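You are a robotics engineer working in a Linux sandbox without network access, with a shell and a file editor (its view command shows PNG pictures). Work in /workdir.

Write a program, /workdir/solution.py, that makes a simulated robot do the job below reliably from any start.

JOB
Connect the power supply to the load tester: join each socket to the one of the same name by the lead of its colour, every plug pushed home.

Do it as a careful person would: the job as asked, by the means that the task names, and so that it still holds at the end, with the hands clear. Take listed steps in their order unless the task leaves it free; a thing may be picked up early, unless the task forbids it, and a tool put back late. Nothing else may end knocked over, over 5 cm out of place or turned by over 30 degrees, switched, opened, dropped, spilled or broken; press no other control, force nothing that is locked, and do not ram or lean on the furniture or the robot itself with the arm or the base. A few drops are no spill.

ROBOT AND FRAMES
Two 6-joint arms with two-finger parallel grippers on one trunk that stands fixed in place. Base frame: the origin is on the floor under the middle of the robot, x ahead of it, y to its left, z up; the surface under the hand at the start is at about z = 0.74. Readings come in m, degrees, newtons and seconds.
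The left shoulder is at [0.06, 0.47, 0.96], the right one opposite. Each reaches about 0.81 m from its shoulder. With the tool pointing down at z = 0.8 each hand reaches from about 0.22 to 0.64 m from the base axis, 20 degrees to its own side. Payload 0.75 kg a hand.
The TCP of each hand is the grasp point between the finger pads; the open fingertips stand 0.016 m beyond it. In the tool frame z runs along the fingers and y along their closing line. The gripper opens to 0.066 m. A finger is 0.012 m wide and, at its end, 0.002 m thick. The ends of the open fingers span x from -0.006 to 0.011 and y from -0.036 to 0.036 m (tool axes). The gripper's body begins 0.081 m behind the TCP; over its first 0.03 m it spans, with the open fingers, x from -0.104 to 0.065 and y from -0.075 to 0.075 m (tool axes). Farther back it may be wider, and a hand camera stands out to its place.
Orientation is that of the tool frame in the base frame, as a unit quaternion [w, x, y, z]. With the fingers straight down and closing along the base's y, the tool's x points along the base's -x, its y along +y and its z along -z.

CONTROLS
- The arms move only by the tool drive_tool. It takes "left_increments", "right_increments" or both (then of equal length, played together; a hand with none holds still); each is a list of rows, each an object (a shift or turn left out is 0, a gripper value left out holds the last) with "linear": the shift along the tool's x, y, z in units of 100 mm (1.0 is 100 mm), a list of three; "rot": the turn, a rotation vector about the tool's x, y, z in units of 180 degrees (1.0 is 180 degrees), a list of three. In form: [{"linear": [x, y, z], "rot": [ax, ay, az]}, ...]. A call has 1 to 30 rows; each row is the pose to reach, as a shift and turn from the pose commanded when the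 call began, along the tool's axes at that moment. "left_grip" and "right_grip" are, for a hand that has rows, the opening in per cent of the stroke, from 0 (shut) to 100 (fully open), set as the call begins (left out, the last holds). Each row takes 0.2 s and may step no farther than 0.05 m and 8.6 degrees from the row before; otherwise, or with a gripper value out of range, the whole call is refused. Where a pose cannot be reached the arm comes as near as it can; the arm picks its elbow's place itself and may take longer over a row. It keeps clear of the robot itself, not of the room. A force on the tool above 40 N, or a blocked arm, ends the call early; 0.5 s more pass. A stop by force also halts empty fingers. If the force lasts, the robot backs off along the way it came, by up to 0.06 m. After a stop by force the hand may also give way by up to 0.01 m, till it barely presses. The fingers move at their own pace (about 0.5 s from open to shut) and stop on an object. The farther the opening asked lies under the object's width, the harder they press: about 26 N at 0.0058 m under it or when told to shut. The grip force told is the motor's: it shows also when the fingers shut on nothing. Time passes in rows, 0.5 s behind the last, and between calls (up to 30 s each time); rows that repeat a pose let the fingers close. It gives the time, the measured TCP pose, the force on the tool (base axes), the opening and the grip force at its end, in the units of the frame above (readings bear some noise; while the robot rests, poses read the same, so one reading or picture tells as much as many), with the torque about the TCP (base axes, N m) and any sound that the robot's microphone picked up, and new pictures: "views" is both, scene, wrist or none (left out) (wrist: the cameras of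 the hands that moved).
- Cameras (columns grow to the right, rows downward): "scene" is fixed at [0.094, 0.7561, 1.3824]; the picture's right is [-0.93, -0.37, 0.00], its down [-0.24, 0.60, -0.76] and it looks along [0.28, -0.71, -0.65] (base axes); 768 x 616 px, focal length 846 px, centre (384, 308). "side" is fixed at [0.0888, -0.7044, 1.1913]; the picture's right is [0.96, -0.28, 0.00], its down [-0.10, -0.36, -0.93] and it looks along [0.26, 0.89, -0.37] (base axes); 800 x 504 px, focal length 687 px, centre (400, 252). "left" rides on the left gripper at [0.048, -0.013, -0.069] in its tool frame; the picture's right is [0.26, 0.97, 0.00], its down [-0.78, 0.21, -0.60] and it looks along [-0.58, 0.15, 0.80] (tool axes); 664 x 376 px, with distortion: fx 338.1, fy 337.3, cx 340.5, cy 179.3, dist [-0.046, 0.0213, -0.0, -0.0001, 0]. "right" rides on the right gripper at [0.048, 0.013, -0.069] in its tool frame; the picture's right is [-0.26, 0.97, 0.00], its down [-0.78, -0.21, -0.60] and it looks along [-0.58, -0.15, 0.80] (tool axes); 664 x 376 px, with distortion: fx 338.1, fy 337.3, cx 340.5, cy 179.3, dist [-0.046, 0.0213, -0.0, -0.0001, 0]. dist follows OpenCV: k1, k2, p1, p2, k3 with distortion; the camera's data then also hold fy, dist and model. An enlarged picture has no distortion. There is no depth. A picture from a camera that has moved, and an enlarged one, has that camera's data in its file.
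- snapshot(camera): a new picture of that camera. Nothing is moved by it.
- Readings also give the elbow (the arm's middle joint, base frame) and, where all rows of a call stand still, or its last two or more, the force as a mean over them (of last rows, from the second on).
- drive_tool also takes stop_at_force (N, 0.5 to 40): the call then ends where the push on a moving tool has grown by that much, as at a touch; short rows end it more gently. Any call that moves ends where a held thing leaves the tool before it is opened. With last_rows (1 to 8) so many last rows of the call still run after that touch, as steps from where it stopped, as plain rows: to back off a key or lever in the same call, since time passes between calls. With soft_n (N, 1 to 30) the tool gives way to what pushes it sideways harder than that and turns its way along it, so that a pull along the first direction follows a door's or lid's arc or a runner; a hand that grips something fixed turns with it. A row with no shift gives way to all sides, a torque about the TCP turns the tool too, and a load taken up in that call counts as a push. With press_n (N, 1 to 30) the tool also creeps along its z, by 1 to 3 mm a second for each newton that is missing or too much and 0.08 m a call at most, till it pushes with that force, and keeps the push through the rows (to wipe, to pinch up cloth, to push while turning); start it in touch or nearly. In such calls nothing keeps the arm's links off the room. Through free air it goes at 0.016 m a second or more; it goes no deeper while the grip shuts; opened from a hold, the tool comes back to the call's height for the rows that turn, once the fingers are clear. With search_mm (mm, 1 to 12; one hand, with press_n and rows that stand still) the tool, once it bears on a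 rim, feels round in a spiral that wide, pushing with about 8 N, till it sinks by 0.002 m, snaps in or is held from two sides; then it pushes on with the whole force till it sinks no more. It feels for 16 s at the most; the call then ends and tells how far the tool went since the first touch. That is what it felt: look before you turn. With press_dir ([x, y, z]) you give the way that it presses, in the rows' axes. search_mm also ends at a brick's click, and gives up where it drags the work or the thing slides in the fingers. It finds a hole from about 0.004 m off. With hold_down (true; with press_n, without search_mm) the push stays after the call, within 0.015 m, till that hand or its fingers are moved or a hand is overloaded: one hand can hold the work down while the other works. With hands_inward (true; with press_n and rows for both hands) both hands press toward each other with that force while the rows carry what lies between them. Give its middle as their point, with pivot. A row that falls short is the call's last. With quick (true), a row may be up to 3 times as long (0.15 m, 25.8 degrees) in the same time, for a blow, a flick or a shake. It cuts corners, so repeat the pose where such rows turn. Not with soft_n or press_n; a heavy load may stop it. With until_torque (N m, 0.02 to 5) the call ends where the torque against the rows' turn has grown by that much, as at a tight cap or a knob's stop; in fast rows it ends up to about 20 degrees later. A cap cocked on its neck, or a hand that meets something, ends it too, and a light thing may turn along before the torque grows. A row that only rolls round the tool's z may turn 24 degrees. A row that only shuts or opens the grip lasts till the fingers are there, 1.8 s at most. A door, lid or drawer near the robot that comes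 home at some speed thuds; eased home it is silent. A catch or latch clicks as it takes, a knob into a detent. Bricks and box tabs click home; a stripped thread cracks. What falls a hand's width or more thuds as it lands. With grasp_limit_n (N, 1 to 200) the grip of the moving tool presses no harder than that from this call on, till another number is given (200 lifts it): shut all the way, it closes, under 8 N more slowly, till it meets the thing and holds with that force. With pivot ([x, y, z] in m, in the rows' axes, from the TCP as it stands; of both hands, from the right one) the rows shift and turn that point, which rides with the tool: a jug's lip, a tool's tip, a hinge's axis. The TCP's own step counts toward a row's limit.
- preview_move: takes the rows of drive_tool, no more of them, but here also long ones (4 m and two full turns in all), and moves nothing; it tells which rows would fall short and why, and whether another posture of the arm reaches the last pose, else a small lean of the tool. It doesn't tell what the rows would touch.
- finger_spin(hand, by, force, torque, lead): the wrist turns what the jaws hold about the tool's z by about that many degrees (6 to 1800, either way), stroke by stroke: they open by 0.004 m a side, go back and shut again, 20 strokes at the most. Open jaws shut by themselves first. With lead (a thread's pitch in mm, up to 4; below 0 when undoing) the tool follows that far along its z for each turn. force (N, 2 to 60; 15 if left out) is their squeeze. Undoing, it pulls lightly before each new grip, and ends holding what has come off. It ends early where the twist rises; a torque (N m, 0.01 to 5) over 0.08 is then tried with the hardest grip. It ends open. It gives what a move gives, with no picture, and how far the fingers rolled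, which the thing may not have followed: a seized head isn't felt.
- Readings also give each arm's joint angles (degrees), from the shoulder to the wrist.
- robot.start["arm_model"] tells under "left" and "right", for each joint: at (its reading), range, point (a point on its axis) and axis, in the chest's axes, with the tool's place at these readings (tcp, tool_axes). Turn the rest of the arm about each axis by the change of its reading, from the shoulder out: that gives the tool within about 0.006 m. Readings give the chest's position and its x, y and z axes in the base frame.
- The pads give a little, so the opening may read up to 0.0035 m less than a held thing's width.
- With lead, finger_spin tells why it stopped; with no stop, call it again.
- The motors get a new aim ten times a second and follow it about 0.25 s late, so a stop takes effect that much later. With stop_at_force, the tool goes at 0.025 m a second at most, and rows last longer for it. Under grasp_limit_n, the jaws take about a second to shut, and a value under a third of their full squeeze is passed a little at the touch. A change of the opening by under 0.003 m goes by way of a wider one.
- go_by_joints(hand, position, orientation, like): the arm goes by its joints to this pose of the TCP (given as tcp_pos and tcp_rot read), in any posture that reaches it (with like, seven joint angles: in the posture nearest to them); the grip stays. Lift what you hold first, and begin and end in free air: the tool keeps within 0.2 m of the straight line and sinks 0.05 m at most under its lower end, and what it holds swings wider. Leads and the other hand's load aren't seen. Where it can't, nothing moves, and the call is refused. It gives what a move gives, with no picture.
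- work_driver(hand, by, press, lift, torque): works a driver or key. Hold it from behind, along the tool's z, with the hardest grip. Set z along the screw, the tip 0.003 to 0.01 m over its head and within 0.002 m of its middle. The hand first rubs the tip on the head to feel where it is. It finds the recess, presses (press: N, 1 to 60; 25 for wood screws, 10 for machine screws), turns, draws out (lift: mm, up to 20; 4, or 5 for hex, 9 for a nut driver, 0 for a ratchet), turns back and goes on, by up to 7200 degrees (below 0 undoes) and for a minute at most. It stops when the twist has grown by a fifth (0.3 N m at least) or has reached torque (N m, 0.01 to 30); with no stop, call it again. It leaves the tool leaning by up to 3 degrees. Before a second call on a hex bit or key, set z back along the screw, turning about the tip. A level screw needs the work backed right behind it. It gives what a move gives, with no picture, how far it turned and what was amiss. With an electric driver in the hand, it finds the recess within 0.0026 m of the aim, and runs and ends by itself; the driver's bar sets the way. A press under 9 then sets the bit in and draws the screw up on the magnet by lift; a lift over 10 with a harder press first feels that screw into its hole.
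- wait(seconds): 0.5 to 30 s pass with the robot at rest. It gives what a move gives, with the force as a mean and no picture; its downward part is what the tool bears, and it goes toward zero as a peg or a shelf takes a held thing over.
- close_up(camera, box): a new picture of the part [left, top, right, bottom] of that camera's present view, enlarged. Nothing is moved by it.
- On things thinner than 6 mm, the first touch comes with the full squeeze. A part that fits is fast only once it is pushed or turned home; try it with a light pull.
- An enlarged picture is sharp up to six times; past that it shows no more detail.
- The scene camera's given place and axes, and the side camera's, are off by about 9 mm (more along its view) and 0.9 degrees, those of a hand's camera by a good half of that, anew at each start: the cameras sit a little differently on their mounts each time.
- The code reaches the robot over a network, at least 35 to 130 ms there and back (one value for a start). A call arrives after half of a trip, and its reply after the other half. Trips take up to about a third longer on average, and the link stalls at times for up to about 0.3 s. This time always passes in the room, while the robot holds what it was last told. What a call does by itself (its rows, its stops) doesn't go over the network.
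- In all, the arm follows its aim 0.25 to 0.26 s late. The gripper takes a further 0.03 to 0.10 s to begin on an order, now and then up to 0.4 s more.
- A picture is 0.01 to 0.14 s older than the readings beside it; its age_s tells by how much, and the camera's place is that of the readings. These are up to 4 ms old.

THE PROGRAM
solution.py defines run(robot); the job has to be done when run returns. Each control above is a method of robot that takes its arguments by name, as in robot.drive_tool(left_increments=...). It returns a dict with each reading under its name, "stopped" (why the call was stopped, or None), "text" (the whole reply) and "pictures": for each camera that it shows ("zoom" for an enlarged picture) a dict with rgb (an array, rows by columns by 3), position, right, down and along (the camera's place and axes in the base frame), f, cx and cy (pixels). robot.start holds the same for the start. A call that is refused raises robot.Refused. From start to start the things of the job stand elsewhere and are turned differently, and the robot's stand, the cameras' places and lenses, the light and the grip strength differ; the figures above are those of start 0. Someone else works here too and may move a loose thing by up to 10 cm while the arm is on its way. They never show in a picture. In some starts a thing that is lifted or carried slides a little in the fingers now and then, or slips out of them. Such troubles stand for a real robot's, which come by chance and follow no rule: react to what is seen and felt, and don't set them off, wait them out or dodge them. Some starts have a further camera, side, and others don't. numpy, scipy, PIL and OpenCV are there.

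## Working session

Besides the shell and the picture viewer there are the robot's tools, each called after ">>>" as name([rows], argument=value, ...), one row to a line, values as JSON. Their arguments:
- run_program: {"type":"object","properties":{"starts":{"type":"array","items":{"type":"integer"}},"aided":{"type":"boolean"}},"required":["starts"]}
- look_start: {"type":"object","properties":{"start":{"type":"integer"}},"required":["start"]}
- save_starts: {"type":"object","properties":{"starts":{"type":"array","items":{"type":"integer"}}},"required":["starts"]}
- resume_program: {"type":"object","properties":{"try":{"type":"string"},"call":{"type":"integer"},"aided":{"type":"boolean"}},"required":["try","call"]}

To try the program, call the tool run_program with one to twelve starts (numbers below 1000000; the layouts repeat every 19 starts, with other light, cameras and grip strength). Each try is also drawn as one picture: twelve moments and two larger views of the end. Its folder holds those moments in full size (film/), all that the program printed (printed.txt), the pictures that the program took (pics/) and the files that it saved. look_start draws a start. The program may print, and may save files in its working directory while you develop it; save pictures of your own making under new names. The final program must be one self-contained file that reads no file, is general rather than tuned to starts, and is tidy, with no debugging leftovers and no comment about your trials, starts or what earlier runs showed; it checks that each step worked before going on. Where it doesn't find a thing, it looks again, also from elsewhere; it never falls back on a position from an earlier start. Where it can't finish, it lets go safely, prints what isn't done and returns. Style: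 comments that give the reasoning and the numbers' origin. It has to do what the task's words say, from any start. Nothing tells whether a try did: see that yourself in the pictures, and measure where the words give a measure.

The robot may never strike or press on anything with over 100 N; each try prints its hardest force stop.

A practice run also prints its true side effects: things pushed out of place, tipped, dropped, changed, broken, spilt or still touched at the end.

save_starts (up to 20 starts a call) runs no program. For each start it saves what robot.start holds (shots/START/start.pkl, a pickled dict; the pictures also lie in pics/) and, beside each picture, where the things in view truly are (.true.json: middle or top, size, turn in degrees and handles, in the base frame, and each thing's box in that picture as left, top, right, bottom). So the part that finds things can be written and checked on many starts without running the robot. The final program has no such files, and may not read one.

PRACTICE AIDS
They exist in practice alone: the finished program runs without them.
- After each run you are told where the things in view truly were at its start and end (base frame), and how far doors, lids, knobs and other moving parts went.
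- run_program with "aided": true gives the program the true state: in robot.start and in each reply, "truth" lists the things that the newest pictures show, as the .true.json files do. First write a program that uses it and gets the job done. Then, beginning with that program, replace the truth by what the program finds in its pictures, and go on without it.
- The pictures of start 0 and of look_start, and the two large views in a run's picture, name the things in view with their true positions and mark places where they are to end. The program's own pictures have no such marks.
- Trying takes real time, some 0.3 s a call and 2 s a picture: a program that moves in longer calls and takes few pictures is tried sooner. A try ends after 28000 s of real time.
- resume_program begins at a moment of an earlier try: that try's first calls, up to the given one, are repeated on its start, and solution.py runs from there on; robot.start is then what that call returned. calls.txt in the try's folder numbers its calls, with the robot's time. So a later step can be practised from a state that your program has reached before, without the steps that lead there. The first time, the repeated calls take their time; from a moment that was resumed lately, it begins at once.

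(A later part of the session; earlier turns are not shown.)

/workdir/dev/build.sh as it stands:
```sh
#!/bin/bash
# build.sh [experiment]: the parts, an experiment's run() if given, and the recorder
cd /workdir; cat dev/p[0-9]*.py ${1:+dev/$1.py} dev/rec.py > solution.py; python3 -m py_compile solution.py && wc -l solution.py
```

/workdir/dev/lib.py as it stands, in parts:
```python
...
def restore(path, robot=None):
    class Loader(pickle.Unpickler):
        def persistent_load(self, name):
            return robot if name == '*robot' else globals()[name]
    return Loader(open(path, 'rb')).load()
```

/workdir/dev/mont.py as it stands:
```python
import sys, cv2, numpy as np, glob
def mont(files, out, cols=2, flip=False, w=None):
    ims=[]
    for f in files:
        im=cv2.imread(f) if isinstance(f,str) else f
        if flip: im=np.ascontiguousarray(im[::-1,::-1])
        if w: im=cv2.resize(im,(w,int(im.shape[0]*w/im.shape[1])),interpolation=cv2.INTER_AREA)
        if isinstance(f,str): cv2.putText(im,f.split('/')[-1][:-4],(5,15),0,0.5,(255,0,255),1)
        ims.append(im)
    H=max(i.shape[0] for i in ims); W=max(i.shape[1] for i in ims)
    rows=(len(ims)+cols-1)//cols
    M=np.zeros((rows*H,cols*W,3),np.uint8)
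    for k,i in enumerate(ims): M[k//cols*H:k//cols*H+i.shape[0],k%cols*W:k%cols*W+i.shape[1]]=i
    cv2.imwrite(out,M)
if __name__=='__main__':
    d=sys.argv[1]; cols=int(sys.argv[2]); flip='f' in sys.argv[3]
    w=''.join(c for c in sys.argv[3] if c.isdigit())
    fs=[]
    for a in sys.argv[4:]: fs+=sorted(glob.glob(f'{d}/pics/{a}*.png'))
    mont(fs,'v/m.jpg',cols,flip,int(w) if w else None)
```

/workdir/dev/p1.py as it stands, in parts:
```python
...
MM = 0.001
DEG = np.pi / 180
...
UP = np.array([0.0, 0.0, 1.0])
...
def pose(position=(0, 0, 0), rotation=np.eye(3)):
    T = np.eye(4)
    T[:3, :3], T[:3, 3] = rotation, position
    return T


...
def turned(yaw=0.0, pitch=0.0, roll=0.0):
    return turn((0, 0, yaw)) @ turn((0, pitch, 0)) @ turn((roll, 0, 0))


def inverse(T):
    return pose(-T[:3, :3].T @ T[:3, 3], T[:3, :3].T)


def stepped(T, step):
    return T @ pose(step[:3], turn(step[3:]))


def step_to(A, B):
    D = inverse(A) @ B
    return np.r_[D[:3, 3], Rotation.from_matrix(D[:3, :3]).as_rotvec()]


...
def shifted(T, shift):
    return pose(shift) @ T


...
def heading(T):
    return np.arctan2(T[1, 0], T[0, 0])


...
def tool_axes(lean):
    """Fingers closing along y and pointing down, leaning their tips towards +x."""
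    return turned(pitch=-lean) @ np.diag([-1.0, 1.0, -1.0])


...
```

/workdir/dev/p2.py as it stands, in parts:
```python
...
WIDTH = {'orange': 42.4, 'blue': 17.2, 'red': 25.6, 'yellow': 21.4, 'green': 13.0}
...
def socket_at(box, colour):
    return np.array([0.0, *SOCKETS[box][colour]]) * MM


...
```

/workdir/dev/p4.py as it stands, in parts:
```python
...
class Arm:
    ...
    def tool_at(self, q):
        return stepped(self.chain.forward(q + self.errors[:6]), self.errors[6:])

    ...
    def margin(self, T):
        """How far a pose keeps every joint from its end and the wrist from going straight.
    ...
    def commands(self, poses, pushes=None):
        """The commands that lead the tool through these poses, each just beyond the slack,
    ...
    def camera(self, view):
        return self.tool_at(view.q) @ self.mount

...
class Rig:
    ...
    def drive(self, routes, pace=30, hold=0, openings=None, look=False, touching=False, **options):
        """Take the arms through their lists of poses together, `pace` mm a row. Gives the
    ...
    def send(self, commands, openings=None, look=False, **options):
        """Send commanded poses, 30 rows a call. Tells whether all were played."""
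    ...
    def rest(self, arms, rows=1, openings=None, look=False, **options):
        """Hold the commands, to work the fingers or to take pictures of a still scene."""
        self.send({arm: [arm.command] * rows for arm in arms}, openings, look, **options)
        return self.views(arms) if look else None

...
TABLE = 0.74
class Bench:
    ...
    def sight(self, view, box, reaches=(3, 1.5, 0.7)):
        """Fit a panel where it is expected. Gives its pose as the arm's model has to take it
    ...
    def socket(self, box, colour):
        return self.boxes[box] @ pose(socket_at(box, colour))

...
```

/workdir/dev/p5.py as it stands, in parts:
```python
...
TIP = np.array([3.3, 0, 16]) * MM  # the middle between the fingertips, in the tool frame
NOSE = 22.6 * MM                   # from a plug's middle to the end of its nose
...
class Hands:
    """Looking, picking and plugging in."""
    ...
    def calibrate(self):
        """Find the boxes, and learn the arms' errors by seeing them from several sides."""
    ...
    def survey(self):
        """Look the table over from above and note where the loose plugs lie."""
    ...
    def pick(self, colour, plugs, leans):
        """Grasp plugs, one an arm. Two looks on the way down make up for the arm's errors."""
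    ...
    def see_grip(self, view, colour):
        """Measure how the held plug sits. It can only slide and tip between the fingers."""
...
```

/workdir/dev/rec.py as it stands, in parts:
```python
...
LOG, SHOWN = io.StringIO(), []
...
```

View /workdir/v/m.jpg

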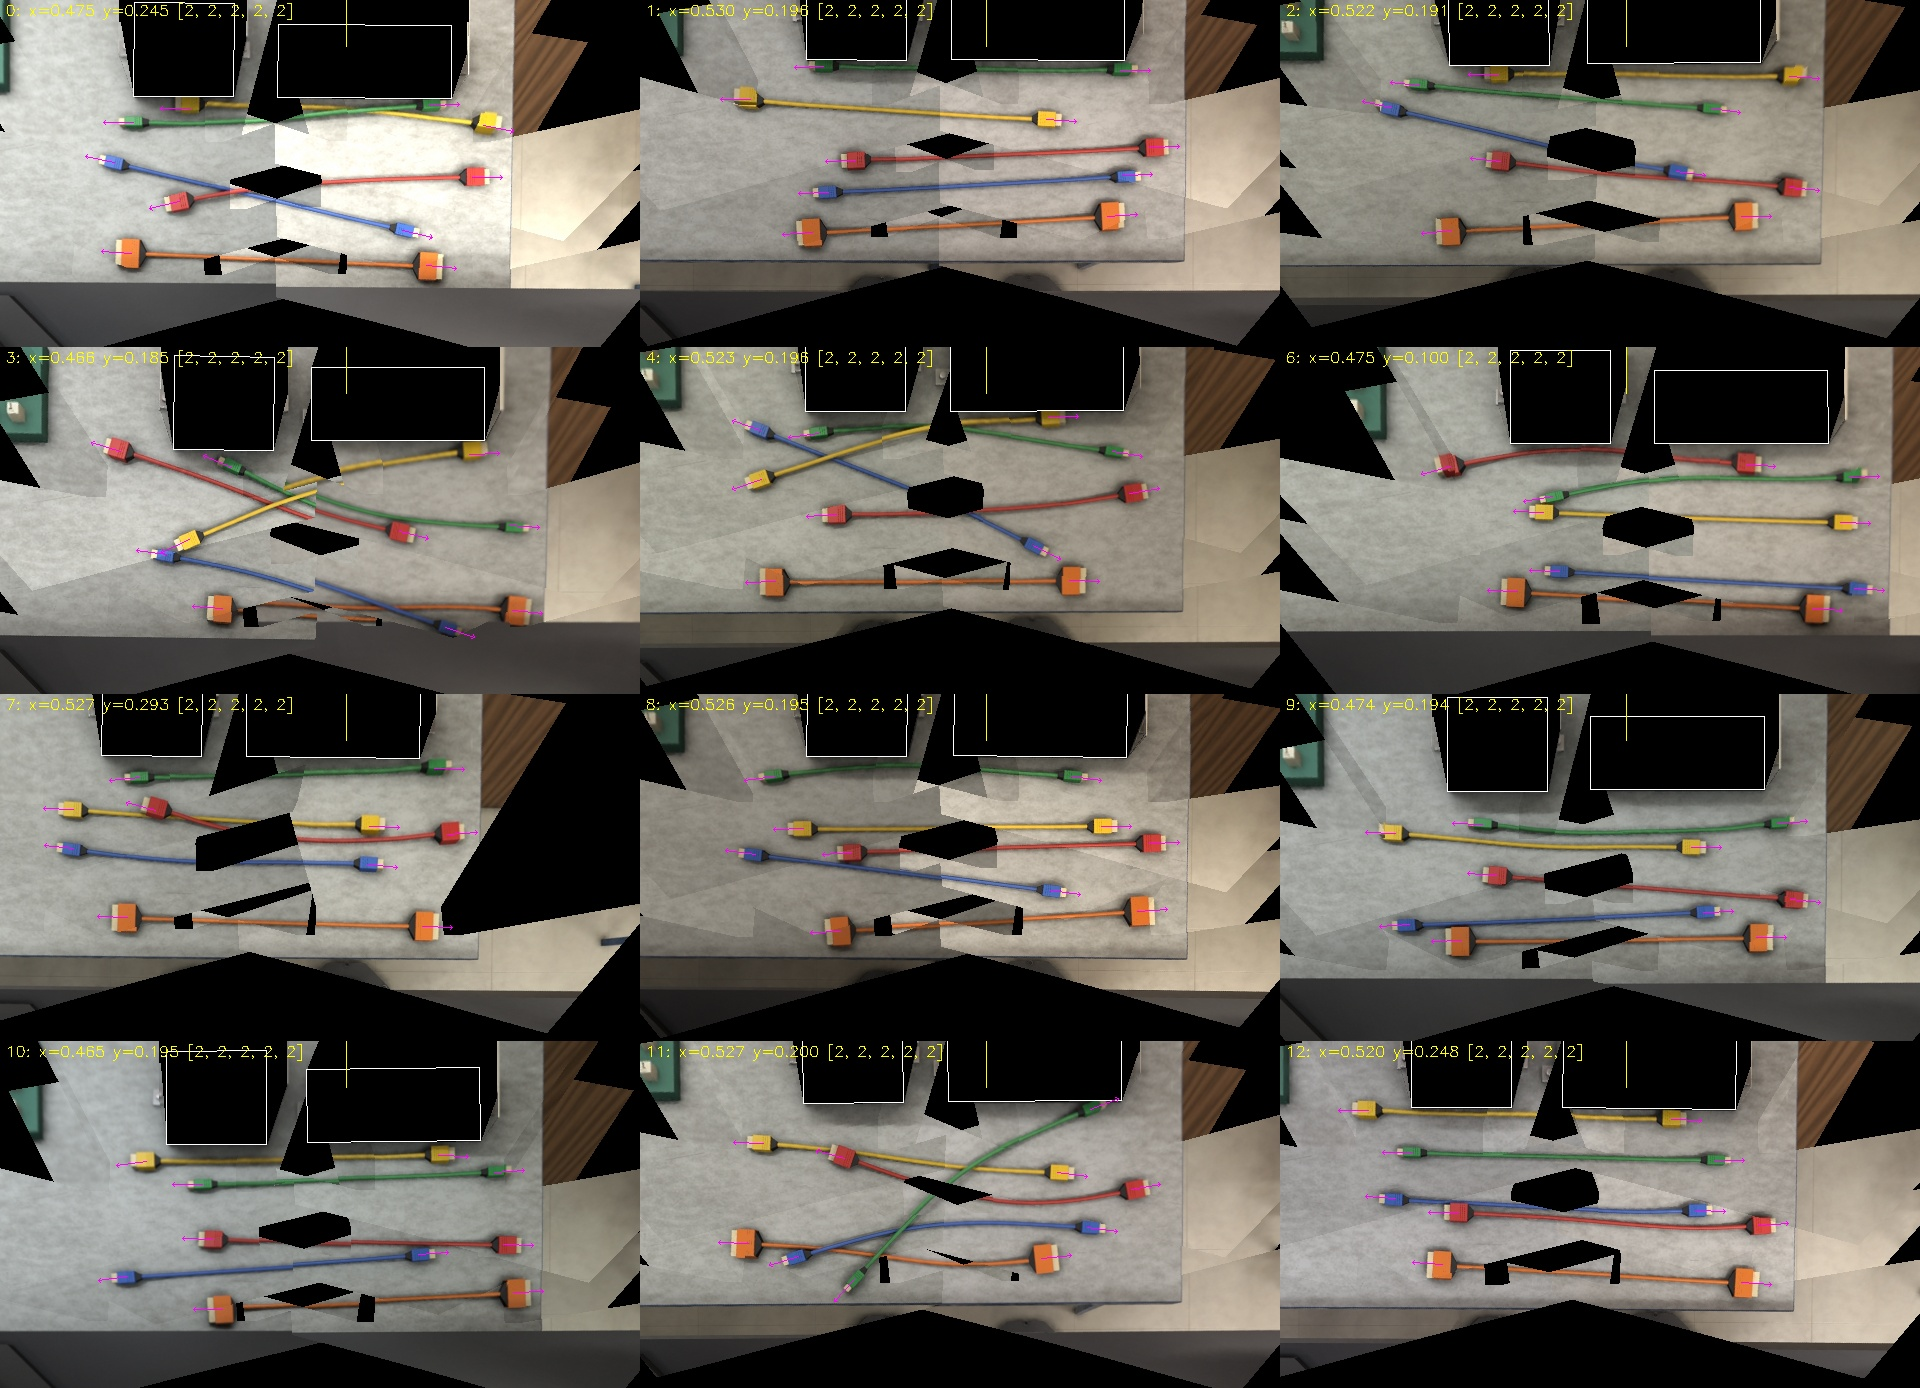

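```bash
cd /workdir; export OMP_NUM_THREADS=1 OPENBLAS_NUM_THREADS=1; cat > dev/t14.py <<'E'
exec(open('/workdir/dev/lib.py').read())
import time
H=restore(glob.glob('runs/010_start1/cp_*.pkl')[0])
c=H.left.chain
print(c.limits/DEG, c.upper,c.fore,c.crank/DEG,c.wrist,c.shoulder)
t=time.time()
for k in range(200): H.left.margin(H.left.tool)
print((time.time()-t)/200)
for v in H.overview: print(v.arm.hand, v.arm.camera(v)[:3,3], v.arm.tool_at(v.q)[:3,3], v.q/DEG)
mont([np.uint8(v.rgb)[...,::-1].copy() for v in H.overview],'v/m1.jpg',2)
E
python3 dev/t14.py; ls runs/011_start0/film | tail -4; python3 - <<'E'
import sys; sys.path.insert(0,'/workdir/dev')
from mont import mont; import glob
mont([sorted(glob.glob(f'/workdir/runs/011_start{n}/film/*'))[k] for n in (0,1,9) for k in (3,-1)],'/workdir/v/m2.jpg',2,w=700)
E
```

```text
[[-175.  175.]
 [-104.   70.]
 [   2.  178.]
 [-175.  175.]
 [-105.  126.]
 [-175.  175.]] 0.305832143503589 0.30001114979417043 11.229879650370972 [-0.   0.  -0.2] [0.06 0.47 0.96]
0.0005938446521759033
left [0.19 0.23 1.05] [0.23 0.24 0.96] [ 46.96  -5.61 116.47   9.91  79.67  42.36]
right [ 0.19 -0.09  1.05] [ 0.23 -0.11  0.97] [59.49 13.58 89.49 12.19 84.85 60.78]
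left [0.28 0.19 1.05] [0.32 0.2  0.96] [41.93 10.93 96.43  7.68 82.89 38.49]
right [ 0.29 -0.05  1.04] [ 0.32 -0.07  0.97] [53.2  30.17 64.07  9.44 93.8  56.51]
left [0.35 0.23 1.04] [0.4  0.24 0.96] [32.29 15.97 89.07  3.92 81.78 29.61]
right [ 0.36 -0.09  1.04] [ 0.4  -0.11  0.97] [44.87 32.61 59.98  5.24 92.73 48.03]
08_111s.png
09_125s.png
10_148s.png
11_163s.png
```

View /workdir/v/m1.jpg

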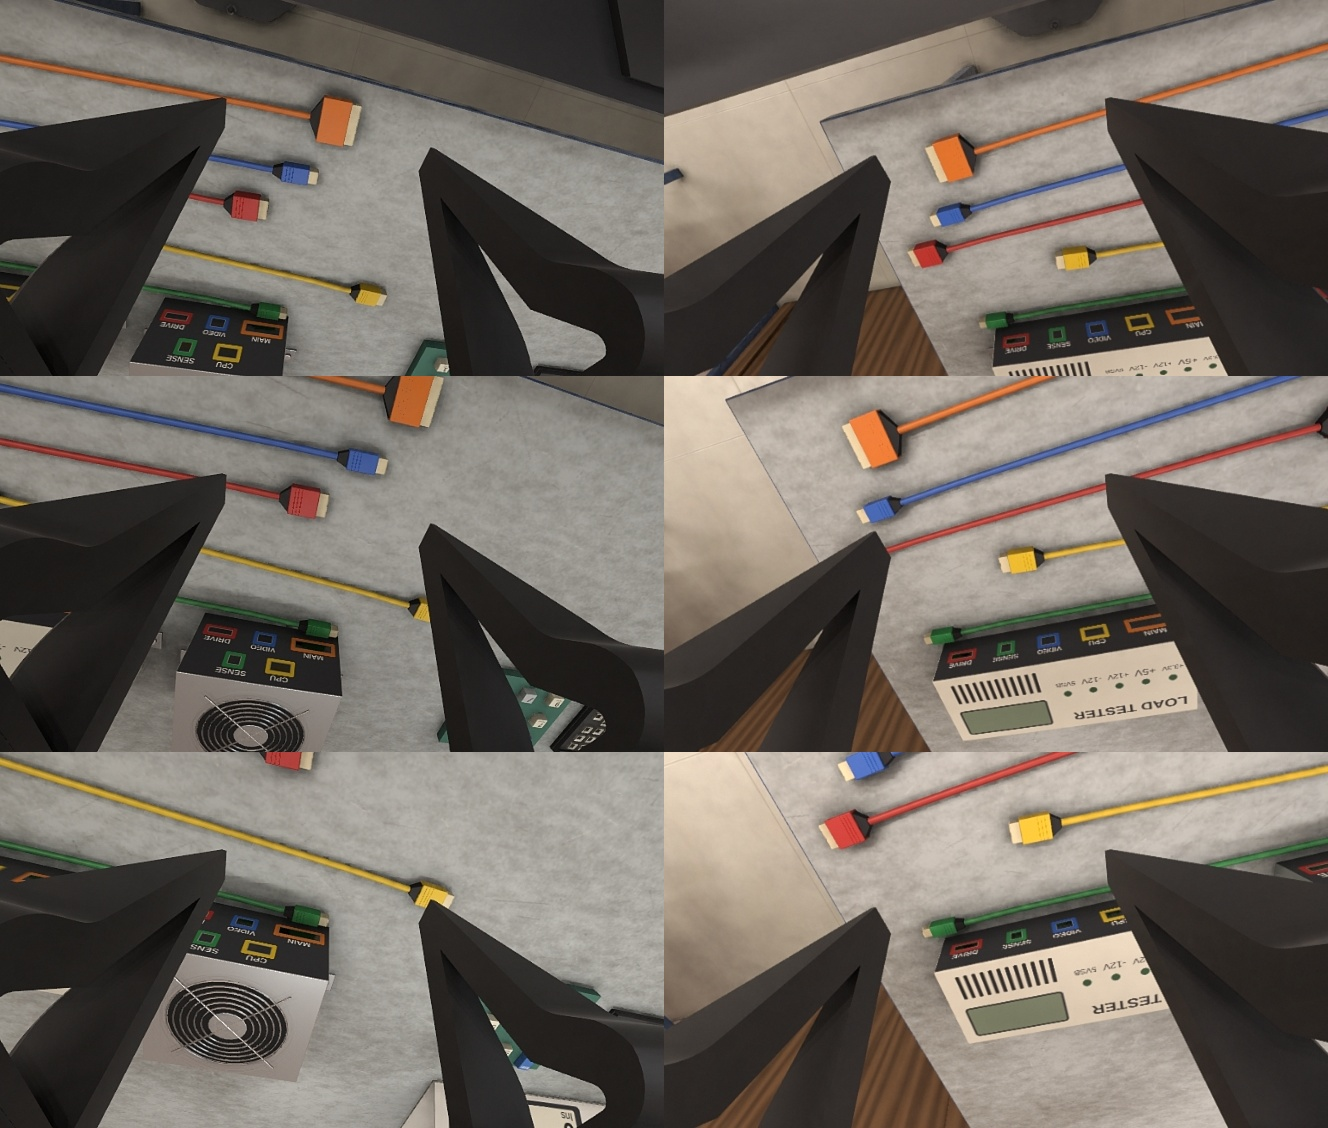

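View /workdir/v/m2.jpg

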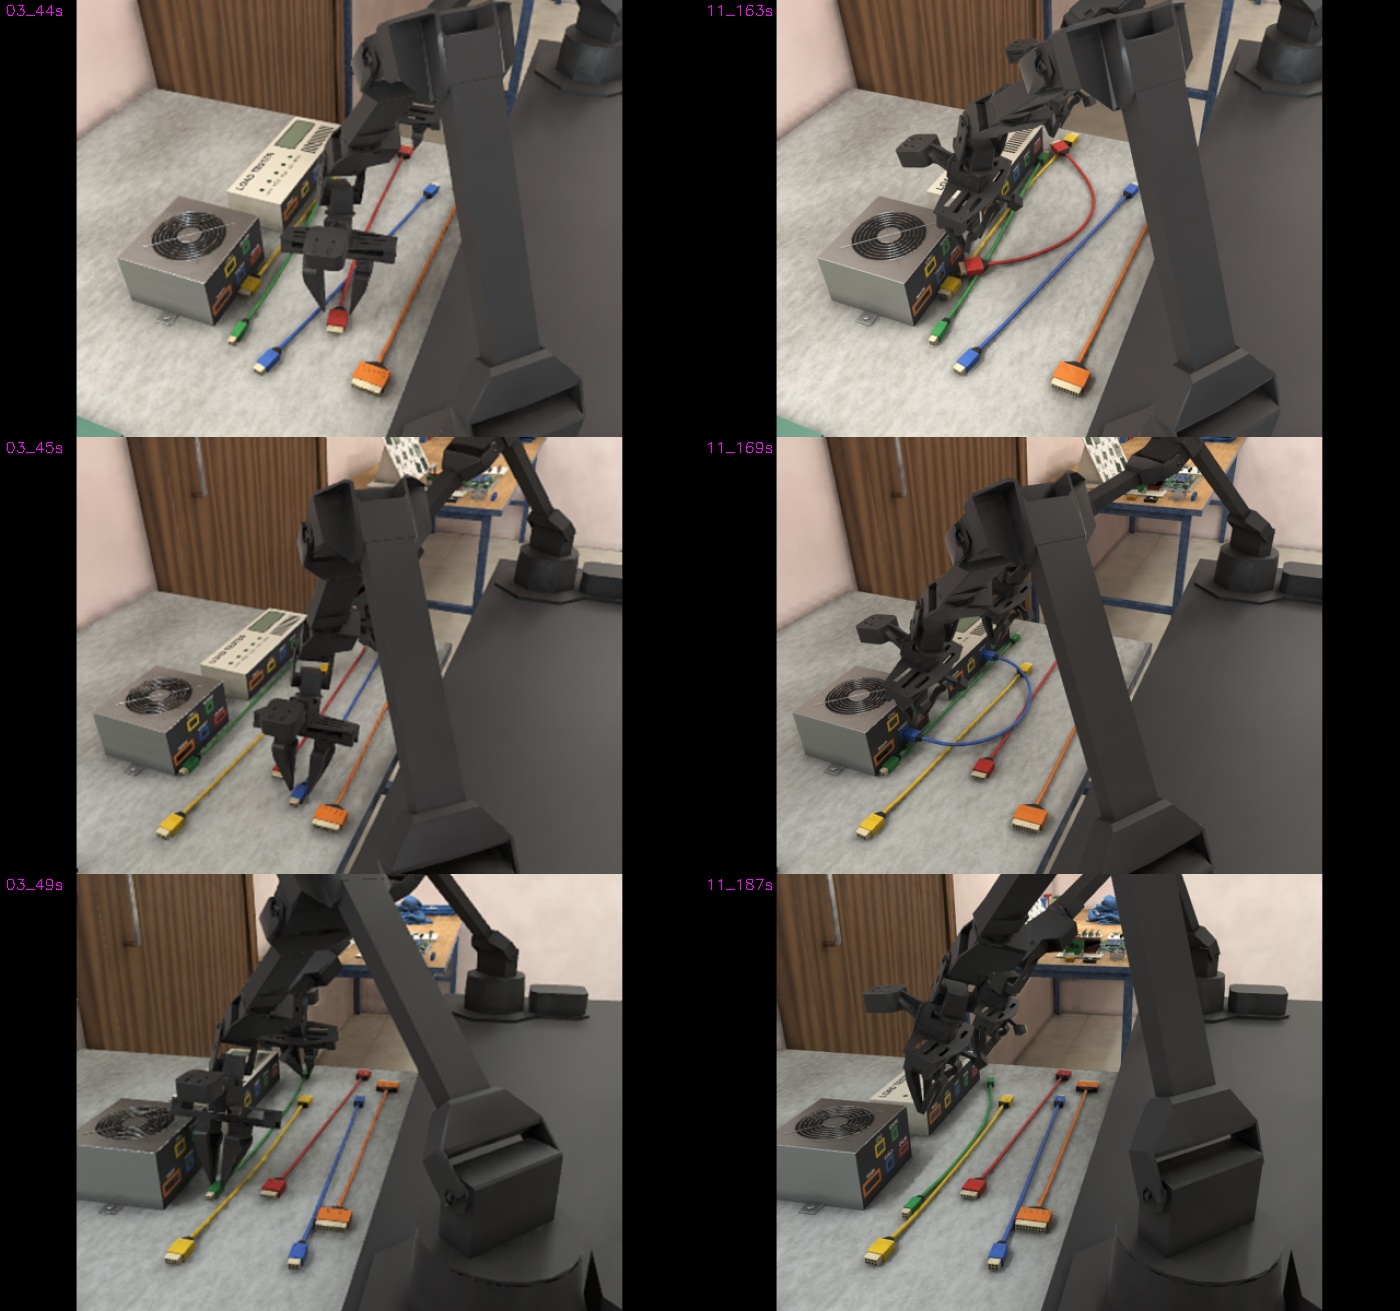

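```bash
cd /workdir; cat > dev/e12.py <<'E'


def elastica(theta, L=0.421):
    # tip of a cantilever bent by theta under a force along its root's direction
    from scipy.special import ellipk, ellipe
    m = np.sin(theta / 2) ** 2
    return L * (2 * ellipe(m) / ellipk(m) - 1), L * 2 * np.sqrt(m) / ellipk(m)


def run(robot):
    H = Hands(robot); rig, bench = H.rig, H.bench
    H.calibrate(); H.survey(); H.overview = []
    x, y = bench.boxes['supply'][:2, 3]
    o = H.lying['orange'][0][:2, 3]
    table = {7: (0.527, 0.293, 'orange', 105), 12: (0.52, 0.248, 'green', 105), 9: (0.474, 0.194, 'red', 110)}
    colour, theta = None, None
    for k, (a, b, c, t) in table.items():
        if abs(x - a) < 0.012 and abs(y - b) < 0.012: colour, theta = c, t
    if colour is None:
        colour, theta = ('yellow', 100) if H.lying['yellow'][0][0, 3] > 0.45 else ('blue', 115) if H.lying['yellow'][0][1, 3] < 0.3 else ('orange', 90)
    print(colour, theta)
    plugs = dict(zip(H.arms, H.lying[colour])); leans = {a: 24 * DEG for a in H.arms}
    H.pick(colour, plugs, leans)
    L, R = H.arms
    S = bench.socket('supply', colour)
    def at(gap, y=0, z=0):
        return S @ pose((-NOSE - gap * MM, y * MM, (z + 1.5) * MM)) @ inverse(L.grip)
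    d, l = elastica(theta * DEG)
    spot = pose((S[0, 3] - 0.034 - d, S[1, 3] - l, TABLE + 6.5 * MM), turned((theta - 180) * DEG))
    views = rig.drive({a: [shifted(a.tool, (0, s * 0.005, 0.07))] for a, s in zip(H.arms, (-1, 1))}, pace=15, look=True)
    for v in views.values(): H.see_grip(v, colour)
    above = shifted(spot, 0.06 * UP) @ inverse(R.grip)
    rig.drive({L: [at(30, 0, 50), at(20)], R: [above]}, pace=20)
    def rel(): return step_to(S, L.tool @ L.grip @ pose((NOSE, 0, 0))) / U
    def look(views):
        nonlocal S
        H.see_grip(views[L], colour)
        S = bench.sight(views[L], 'supply')[0] @ pose(socket_at('supply', colour))
        print('rel', rel(), file=LOG)
    look(rig.rest([L], look=True))
    for y, z in [(0, 0), (0, 0), (1, 0), (-1, 0), (0, 1), (0, -1)]:
        look(rig.drive({L: [at(8, y, z)]}, pace=4, hold=1, look=True))
        rig.drive({L: [at(4.5, y, z)]}, pace=2, hold=1)
        rig.drive({L: [at(1.5, y, z)]}, pace=2, hold=1)
        print('TRY', y, z, rel(), file=LOG)
        gaps, F = (0, -1.5, -3, -4, -4, -4), (0, 0, 1, 2, 3, 3)
        rig.send({L: L.commands([at(g, y, z) for g in gaps], np.outer(F, S[:3, 0]))})
        print('GOT', rel(), L.force, file=LOG)
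        if rel()[0] > 0.3: break
        rig.drive({L: [at(14, y, z)]}, pace=5, hold=1)
    for f in (4, 7, 10, 13, 16, 19, 22):
        rig.send({L: L.commands([at(-9.7)] * 2, np.outer((f, f), S[:3, 0]))})
        print('PUSH', f, rel(), L.force, file=LOG)
        if rig.reply.get('heard'): break
    print('heard', rig.reply.get('heard'), f)
    rig.send({L: L.commands([L.tool] * 3, np.outer((f / 2, 0, 0), S[:3, 0]))})
    rig.rest([L], 3, {L: (WIDTH[colour] + 8) * MM})
    rig.drive({L: [stepped(L.tool, np.array([0, 0, -0.05, 0, 0, 0])), pose((0.33, 0.33, 0.95), tool_axes(0))]}, pace=20)
    rig.drive({R: [shifted(spot, 0.012 * UP) @ inverse(R.grip)]}, pace=10, hold=1)
    rig.drive({R: [spot @ inverse(R.grip)]}, pace=4, hold=1, look=True, touching=True)
    print('laid at', (R.tool @ R.grip)[:3, 3] * 1000, round(heading(R.tool @ R.grip) / DEG), 'socket', S[:3, 3] * 1000)
    for w in (4, 12, 24): rig.rest([R], 3, {R: (WIDTH[colour] + w) * MM}, look=True)
    rig.drive({R: [stepped(R.tool, np.array([0, 0, -0.04, 0, 0, 0]))]}, pace=8, look=True)
    rig.drive({R: [pose((0.33, -0.3, 0.95), tool_axes(0))]}, pace=20)
    robot.wait(seconds=8)
    # how near the two hands may come
    for apart, lean_l, lean_r in ((0.02, 24, -35), (0.02, 30, -25), (0.05, 24, -35), (0.1, 24, -35)):
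        P0 = pose((0.33, -0.03, 0.85), turned(-90 * DEG))
        def rows(a, lean, xs): return [{'linear': (s[:3] * 10).tolist(), 'rot': (s[3:] / np.pi).tolist()} for s in
            [step_to(a.command, P0 @ pose((x, 0, 0), tool_axes(lean * DEG)) @ pose(-TIP)) for x in xs]]
        r = robot.preview_move(left_increments=rows(L, lean_l, np.linspace(-0.2, 0, 21)), right_increments=rows(R, lean_r, [apart] * 21))
        print('P', apart, lean_l, lean_r, r['text'][:400], file=LOG)
E
dev/build.sh e12
```

```text
1144 solution.py
```

>>> run_program(starts=[7,12,9,1,8,4], aided=true)

```text
start 7: the program ran to its end; ended at 50 s after 24 calls; force stops 0; side effects: wr main plug supply is still touched; wr main plug tester is still touched; picture: runs/013_start7/film.png
truly, at the start (base frame, m): orange test lead middle [0.273, 0.11, 0.744]; orange block plug middle [0.278, 0.331, 0.746], turned -1.0 degrees; orange block plug middle [0.269, -0.111, 0.746], turned 179.0 degrees; blue test lead middle [0.366, 0.192, 0.744]; blue block plug middle [0.38, 0.412, 0.746], turned -7.0 degrees; blue block plug middle [0.36, -0.029, 0.746], turned 177.0 degrees; red test lead middle [0.406, 0.072, 0.744]; red block plug middle [0.44, 0.289, 0.751], turned -15.0 degrees; red block plug middle [0.407, -0.148, 0.746], turned -175.0 degrees; yellow test lead middle [0.427, 0.19, 0.744]; yellow block plug middle [0.438, 0.411, 0.746], turned -3.0 degrees; yellow block plug middle [0.418, -0.03, 0.746], turned 179.0 degrees; green test lead middle [0.495, 0.094, 0.744]; green block plug middle [0.486, 0.315, 0.746], turned 2.0 degrees; green block plug middle [0.504, -0.127, 0.746], turned -178.0 degrees; one key cap middle [0.55, 0.588, 0.754], turned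 -90.0 degrees
truly, at the end (base frame, m): orange test lead middle [0.274, 0.11, 0.796]; orange block plug middle [0.278, 0.327, 0.815], turned -1.0 degrees; orange block plug middle [0.268, -0.107, 0.816], turned 178.0 degrees; blue test lead middle [0.366, 0.192, 0.744]; blue block plug middle [0.38, 0.412, 0.746], turned -7.0 degrees; blue block plug middle [0.36, -0.029, 0.746], turned 177.0 degrees; red test lead middle [0.406, 0.072, 0.744]; red block plug middle [0.44, 0.289, 0.751], turned -15.0 degrees; red block plug middle [0.407, -0.148, 0.746], turned -175.0 degrees; yellow test lead middle [0.427, 0.19, 0.744]; yellow block plug middle [0.438, 0.411, 0.746], turned -3.0 degrees; yellow block plug middle [0.418, -0.03, 0.746], turned 179.0 degrees; green test lead middle [0.495, 0.094, 0.744]; green block plug middle [0.486, 0.315, 0.746], turned 2.0 degrees; green block plug middle [0.504, -0.127, 0.746], turned -178.0 degrees; one key cap middle [0.55, 0.588, 0.754], turned -90.0 degrees
cut short None ['left hand out of reach, approached as far as the arm can']
orange 105
Traceback (most recent call last):
  File "solution.py", line 1137, in run
    _run(rec)
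    ~~~~^^^^^
  File "solution.py", line 1033, in run
    rig.drive({L: [at(30, 0, 50), at(20)], R: [above]}, pace=20)
    ~~~~~~~~~^^^^^^^^^^^^^^^^^^^^^^^^^^^^^^^^^^^^^^^^^^^^^^^^^^^
  File "solution.py", line 708, in drive
    commands = {arm: arm.commands(poses[1:] + poses[-1:] * hold) for arm, poses in rows.items()}
                     ~~~~~~~~~~~~^^^^^^^^^^^^^^^^^^^^^^^^^^^^^^^
  File "solution.py", line 621, in commands
    raise Setback(f'the {self.hand} arm cannot reach')
<run_path>.Setback: the right arm cannot reach

start 12: the program ran to its end; ended at 103 s after 52 calls; force stops 0; side effects: none; picture: runs/013_start12/film.png
truly, at the start (base frame, m): orange test lead middle [0.273, 0.053, 0.744]; orange block plug middle [0.284, 0.274, 0.746], turned -3.0 degrees; orange block plug middle [0.261, -0.167, 0.746], turned 177.0 degrees; blue test lead middle [0.373, 0.124, 0.744]; blue block plug middle [0.383, 0.344, 0.746], turned -3.0 degrees; blue block plug middle [0.369, -0.097, 0.746], turned -179.0 degrees; red test lead middle [0.351, 0.029, 0.744]; red block plug middle [0.362, 0.25, 0.746], turned -2.0 degrees; red block plug middle [0.348, -0.192, 0.746], turned -177.0 degrees; yellow test lead middle [0.51, 0.163, 0.744]; yellow block plug middle [0.515, 0.384, 0.746], turned -1.0 degrees; yellow block plug middle [0.505, -0.058, 0.746], turned 179.0 degrees; green test lead middle [0.448, 0.097, 0.744]; green block plug middle [0.452, 0.318, 0.746], turned -1.0 degrees; green block plug middle [0.444, -0.124, 0.746], turned 179.0 degrees; one key cap middle [0.55, 0.538, 0.754], turned -90.0 degrees
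truly, at the end (base frame, m): orange test lead middle [0.273, 0.053, 0.744]; orange block plug middle [0.284, 0.274, 0.746], turned -3.0 degrees; orange block plug middle [0.261, -0.167, 0.746], turned 177.0 degrees; blue test lead middle [0.372, 0.127, 0.744]; blue block plug middle [0.383, 0.348, 0.746], turned -3.0 degrees; blue block plug middle [0.369, -0.094, 0.746], turned -178.0 degrees; red test lead middle [0.351, 0.029, 0.744]; red block plug middle [0.362, 0.25, 0.746], turned -2.0 degrees; red block plug middle [0.348, -0.192, 0.746], turned -177.0 degrees; yellow test lead middle [0.51, 0.163, 0.744]; yellow block plug middle [0.515, 0.384, 0.746], turned -1.0 degrees; yellow block plug middle [0.505, -0.058, 0.746], turned 179.0 degrees; green test lead middle [0.371, 0.092, 0.763]; green block plug middle [0.507, 0.215, 0.802], turned -90.0 degrees; green block plug middle [0.354, -0.112, 0.751], turned -168.0 degrees; one key cap middle [0.55, 0.538, 0.754], turned -90.0 degrees
green 105
heard snap 4
laid at [ 364.5 -119.2  758.6] -74 socket [519.23 217.03 801.62]

start 9: the program ran to its end; ended at 134 s after 77 calls; force stops 0; side effects: none; picture: runs/013_start9/film.png
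truly, at the start (base frame, m): orange test lead middle [0.247, 0.028, 0.744]; orange block plug middle [0.245, 0.249, 0.746], turned 0.0 degrees; orange block plug middle [0.249, -0.193, 0.746], turned -180.0 degrees; blue test lead middle [0.278, 0.106, 0.744]; blue block plug middle [0.269, 0.327, 0.746], turned 2.0 degrees; blue block plug middle [0.288, -0.114, 0.746], turned -178.0 degrees; red test lead middle [0.325, -0.024, 0.744]; red block plug middle [0.343, 0.196, 0.746], turned -5.0 degrees; red block plug middle [0.306, -0.244, 0.746], turned 175.0 degrees; yellow test lead middle [0.391, 0.127, 0.744]; yellow block plug middle [0.405, 0.348, 0.746], turned -4.0 degrees; yellow block plug middle [0.385, -0.094, 0.746], turned 178.0 degrees; green test lead middle [0.411, -0.003, 0.744]; green block plug middle [0.419, 0.218, 0.747], turned 86.0 degrees; green block plug middle [0.419, -0.223, 0.747], turned 92.0 degrees
truly, at the end (base frame, m): orange test lead middle [0.247, 0.028, 0.744]; orange block plug middle [0.245, 0.249, 0.746], turned 0.0 degrees; orange block plug middle [0.249, -0.193, 0.746], turned -180.0 degrees; blue test lead middle [0.278, 0.106, 0.744]; blue block plug middle [0.269, 0.327, 0.746], turned 2.0 degrees; blue block plug middle [0.288, -0.114, 0.746], turned -178.0 degrees; red test lead middle [0.328, 0.004, 0.745]; red block plug middle [0.438, 0.177, 0.748], turned -53.0 degrees; red block plug middle [0.337, -0.201, 0.746], turned -157.0 degrees; yellow test lead middle [0.391, 0.127, 0.744]; yellow block plug middle [0.405, 0.348, 0.746], turned -4.0 degrees; yellow block plug middle [0.385, -0.094, 0.746], turned 178.0 degrees; green test lead middle [0.411, -0.003, 0.744]; green block plug middle [0.419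, 0.218, 0.747], turned 86.0 degrees; green block plug middle [0.419, -0.223, 0.747], turned 92.0 degrees; slash key cap middle [0.5, 0.53, 0.754], turned -90.0 degrees
red 110
heard None 22
laid at [ 339.84 -197.39  747.31] -70 socket [472.66 140.86 767.2 ]

start 1: the program ran to its end; ended at 34 s after 13 calls; force stops 0; side effects: none; picture: runs/013_start1/film.png
truly, at the start (base frame, m): orange test lead middle [0.274, 0.04, 0.744]; orange block plug middle [0.262, 0.261, 0.746], turned 3.0 degrees; orange block plug middle [0.287, -0.18, 0.746], turned -177.0 degrees; blue test lead middle [0.334, 0.017, 0.744]; blue block plug middle [0.322, 0.238, 0.746], turned 3.0 degrees; blue block plug middle [0.347, -0.203, 0.746], turned -177.0 degrees; red test lead middle [0.38, -0.024, 0.744]; red block plug middle [0.37, 0.197, 0.746], turned 3.0 degrees; red block plug middle [0.39, -0.245, 0.746], turned -177.0 degrees; yellow test lead middle [0.445, 0.133, 0.744]; yellow block plug middle [0.459, 0.354, 0.746], turned -4.0 degrees; yellow block plug middle [0.431, -0.087, 0.746], turned 176.0 degrees; green test lead middle [0.507, 0.023, 0.744]; green block plug middle [0.509, 0.244, 0.746], turned -1.0 degrees; green block plug middle [0.505, -0.198, 0.746], turned 179.0 degrees
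truly, at the end (base frame, m): orange test lead middle [0.274, 0.04, 0.744]; orange block plug middle [0.262, 0.261, 0.746], turned 3.0 degrees; orange block plug middle [0.287, -0.18, 0.746], turned -177.0 degrees; blue test lead middle [0.334, 0.017, 0.744]; blue block plug middle [0.322, 0.238, 0.746], turned 3.0 degrees; blue block plug middle [0.347, -0.203, 0.746], turned -177.0 degrees; red test lead middle [0.38, -0.024, 0.744]; red block plug middle [0.37, 0.197, 0.746], turned 3.0 degrees; red block plug middle [0.39, -0.245, 0.746], turned -177.0 degrees; yellow test lead middle [0.445, 0.133, 0.744]; yellow block plug middle [0.459, 0.354, 0.746], turned -4.0 degrees; yellow block plug middle [0.431, -0.087, 0.746], turned 176.0 degrees; green test lead middle [0.507, 0.023, 0.744]; green block plug middle [0.509, 0.244, 0.746], turned -1.0 degrees; green block plug middle [0.505, -0.198, 0.746], turned 179.0 degrees; one key cap middle [0.55, 0.488, 0.754], turned -90.0 degrees
yellow 100
Traceback (most recent call last):
  File "solution.py", line 1137, in run
    _run(rec)
    ~~~~^^^^^
  File "solution.py", line 1023, in run
    H.pick(colour, plugs, leans)
    ~~~~~~^^^^^^^^^^^^^^^^^^^^^^
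  File "solution.py", line 961, in pick
    rig.drive({arm: [above(arm, 100, 30)] for arm in plugs}, openings={arm: min(STROKE, width + 24 * MM) for arm in plugs})
    ~~~~~~~~~^^^^^^^^^^^^^^^^^^^^^^^^^^^^^^^^^^^^^^^^^^^^^^^^^^^^^^^^^^^^^^^^^^^^^^^^^^^^^^^^^^^^^^^^^^^^^^^^^^^^^^^^^^^^^^
  File "solution.py", line 708, in drive
    commands = {arm: arm.commands(poses[1:] + poses[-1:] * hold) for arm, poses in rows.items()}
                     ~~~~~~~~~~~~^^^^^^^^^^^^^^^^^^^^^^^^^^^^^^^
  File "solution.py", line 621, in commands
    raise Setback(f'the {self.hand} arm cannot reach')
<run_path>.Setback: the right arm cannot reach

start 8: the program ran to its end; ended at 109 s after 54 calls; force stops 0; side effects: none; picture: runs/013_start8/film.png
truly, at the start (base frame, m): orange test lead middle [0.275, 0.0, 0.744]; orange block plug middle [0.259, 0.22, 0.746], turned 4.0 degrees; orange block plug middle [0.29, -0.221, 0.746], turned -176.0 degrees; blue test lead middle [0.346, 0.128, 0.744]; blue block plug middle [0.372, 0.348, 0.746], turned -7.0 degrees; blue block plug middle [0.32, -0.091, 0.746], turned 173.0 degrees; red test lead middle [0.384, -0.017, 0.744]; red block plug middle [0.376, 0.203, 0.746], turned 2.0 degrees; red block plug middle [0.393, -0.238, 0.746], turned -178.0 degrees; yellow test lead middle [0.414, 0.055, 0.744]; yellow block plug middle [0.411, 0.276, 0.746], turned 1.0 degrees; yellow block plug middle [0.417, -0.166, 0.746], turned -179.0 degrees; green test lead middle [0.5, 0.099, 0.744]; green block plug middle [0.489, 0.319, 0.746], turned 9.0 degrees; green block plug middle [0.49, -0.122, 0.746], turned 176.0 degrees
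truly, at the end (base frame, m): orange test lead middle [0.275, 0.0, 0.744]; orange block plug middle [0.259, 0.22, 0.746], turned 4.0 degrees; orange block plug middle [0.29, -0.221, 0.746], turned -176.0 degrees; blue test lead middle [0.366, 0.072, 0.745]; blue block plug middle [0.361, 0.292, 0.746], turned -3.0 degrees; blue block plug middle [0.4, -0.145, 0.747], turned -166.0 degrees; red test lead middle [0.383, -0.02, 0.744]; red block plug middle [0.376, 0.201, 0.746], turned 2.0 degrees; red block plug middle [0.392, -0.241, 0.746], turned -175.0 degrees; yellow test lead middle [0.413, 0.054, 0.744]; yellow block plug middle [0.41, 0.275, 0.746], turned 1.0 degrees; yellow block plug middle [0.434, -0.165, 0.746], turned -168.0 degrees; green test lead middle [0.5, 0.099, 0.744]; green block plug middle [0.489, 0.319, 0.746], turned 9.0 degrees; green block plug middle [0.49, -0.122, 0.746], turned 176.0 degrees; one key cap middle [0.55, 0.488, 0.754], turned -90.0 degrees
blue 115
cut short stopped in row 1 (left hand): the held thing left the tool; the commanded pose is now the measured one []
heard None 22
laid at [ 414.62 -144.5   756.05] -65 socket [526.42 188.55 766.46]

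start 4: the program ran to its end; ended at 100 s after 46 calls; force stops 0; side effects: none; picture: runs/013_start4/film.png
truly, at the start (base frame, m): orange test lead middle [0.266, 0.095, 0.744]; orange block plug middle [0.265, 0.316, 0.746], turned 0.0 degrees; orange block plug middle [0.266, -0.126, 0.746], turned -180.0 degrees; blue test lead middle [0.409, 0.131, 0.744]; blue block plug middle [0.49, 0.336, 0.746], turned -21.0 degrees; blue block plug middle [0.318, -0.07, 0.746], turned 153.0 degrees; red test lead middle [0.374, 0.004, 0.746]; red block plug middle [0.365, 0.224, 0.746], turned 1.0 degrees; red block plug middle [0.397, -0.216, 0.746], turned -171.0 degrees; yellow test lead middle [0.476, 0.123, 0.748]; yellow block plug middle [0.419, 0.336, 0.747], turned 18.0 degrees; yellow block plug middle [0.508, -0.094, 0.747], turned -177.0 degrees; green test lead middle [0.486, 0.031, 0.744]; green block plug middle [0.487, 0.251, 0.746], turned 6.0 degrees; green block plug middle [0.459, -0.188, 0.746], turned 171.0 degrees
truly, at the end (base frame, m): orange test lead middle [0.351, 0.125, 0.751]; orange block plug middle [0.506, 0.241, 0.766], turned -90.0 degrees; orange block plug middle [0.292, -0.076, 0.754], turned 179.0 degrees; blue test lead middle [0.41, 0.131, 0.744]; blue block plug middle [0.491, 0.337, 0.746], turned -21.0 degrees; blue block plug middle [0.322, -0.071, 0.746], turned 155.0 degrees; red test lead middle [0.375, 0.004, 0.746]; red block plug middle [0.365, 0.224, 0.746], turned 1.0 degrees; red block plug middle [0.397, -0.216, 0.746], turned -171.0 degrees; yellow test lead middle [0.476, 0.123, 0.748]; yellow block plug middle [0.419, 0.336, 0.747], turned 18.0 degrees; yellow block plug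 middle [0.508, -0.094, 0.747], turned -177.0 degrees; green test lead middle [0.486, 0.031, 0.744]; green block plug middle [0.487, 0.251, 0.746], turned 6.0 degrees; green block plug middle [0.459, -0.188, 0.746], turned 171.0 degrees; one key cap middle [0.55, 0.488, 0.754], turned -90.0 degrees
orange 90
heard snap 7
laid at [298.12 -75.72 757.01] -90 socket [522.21 242.51 766.9 ]
```

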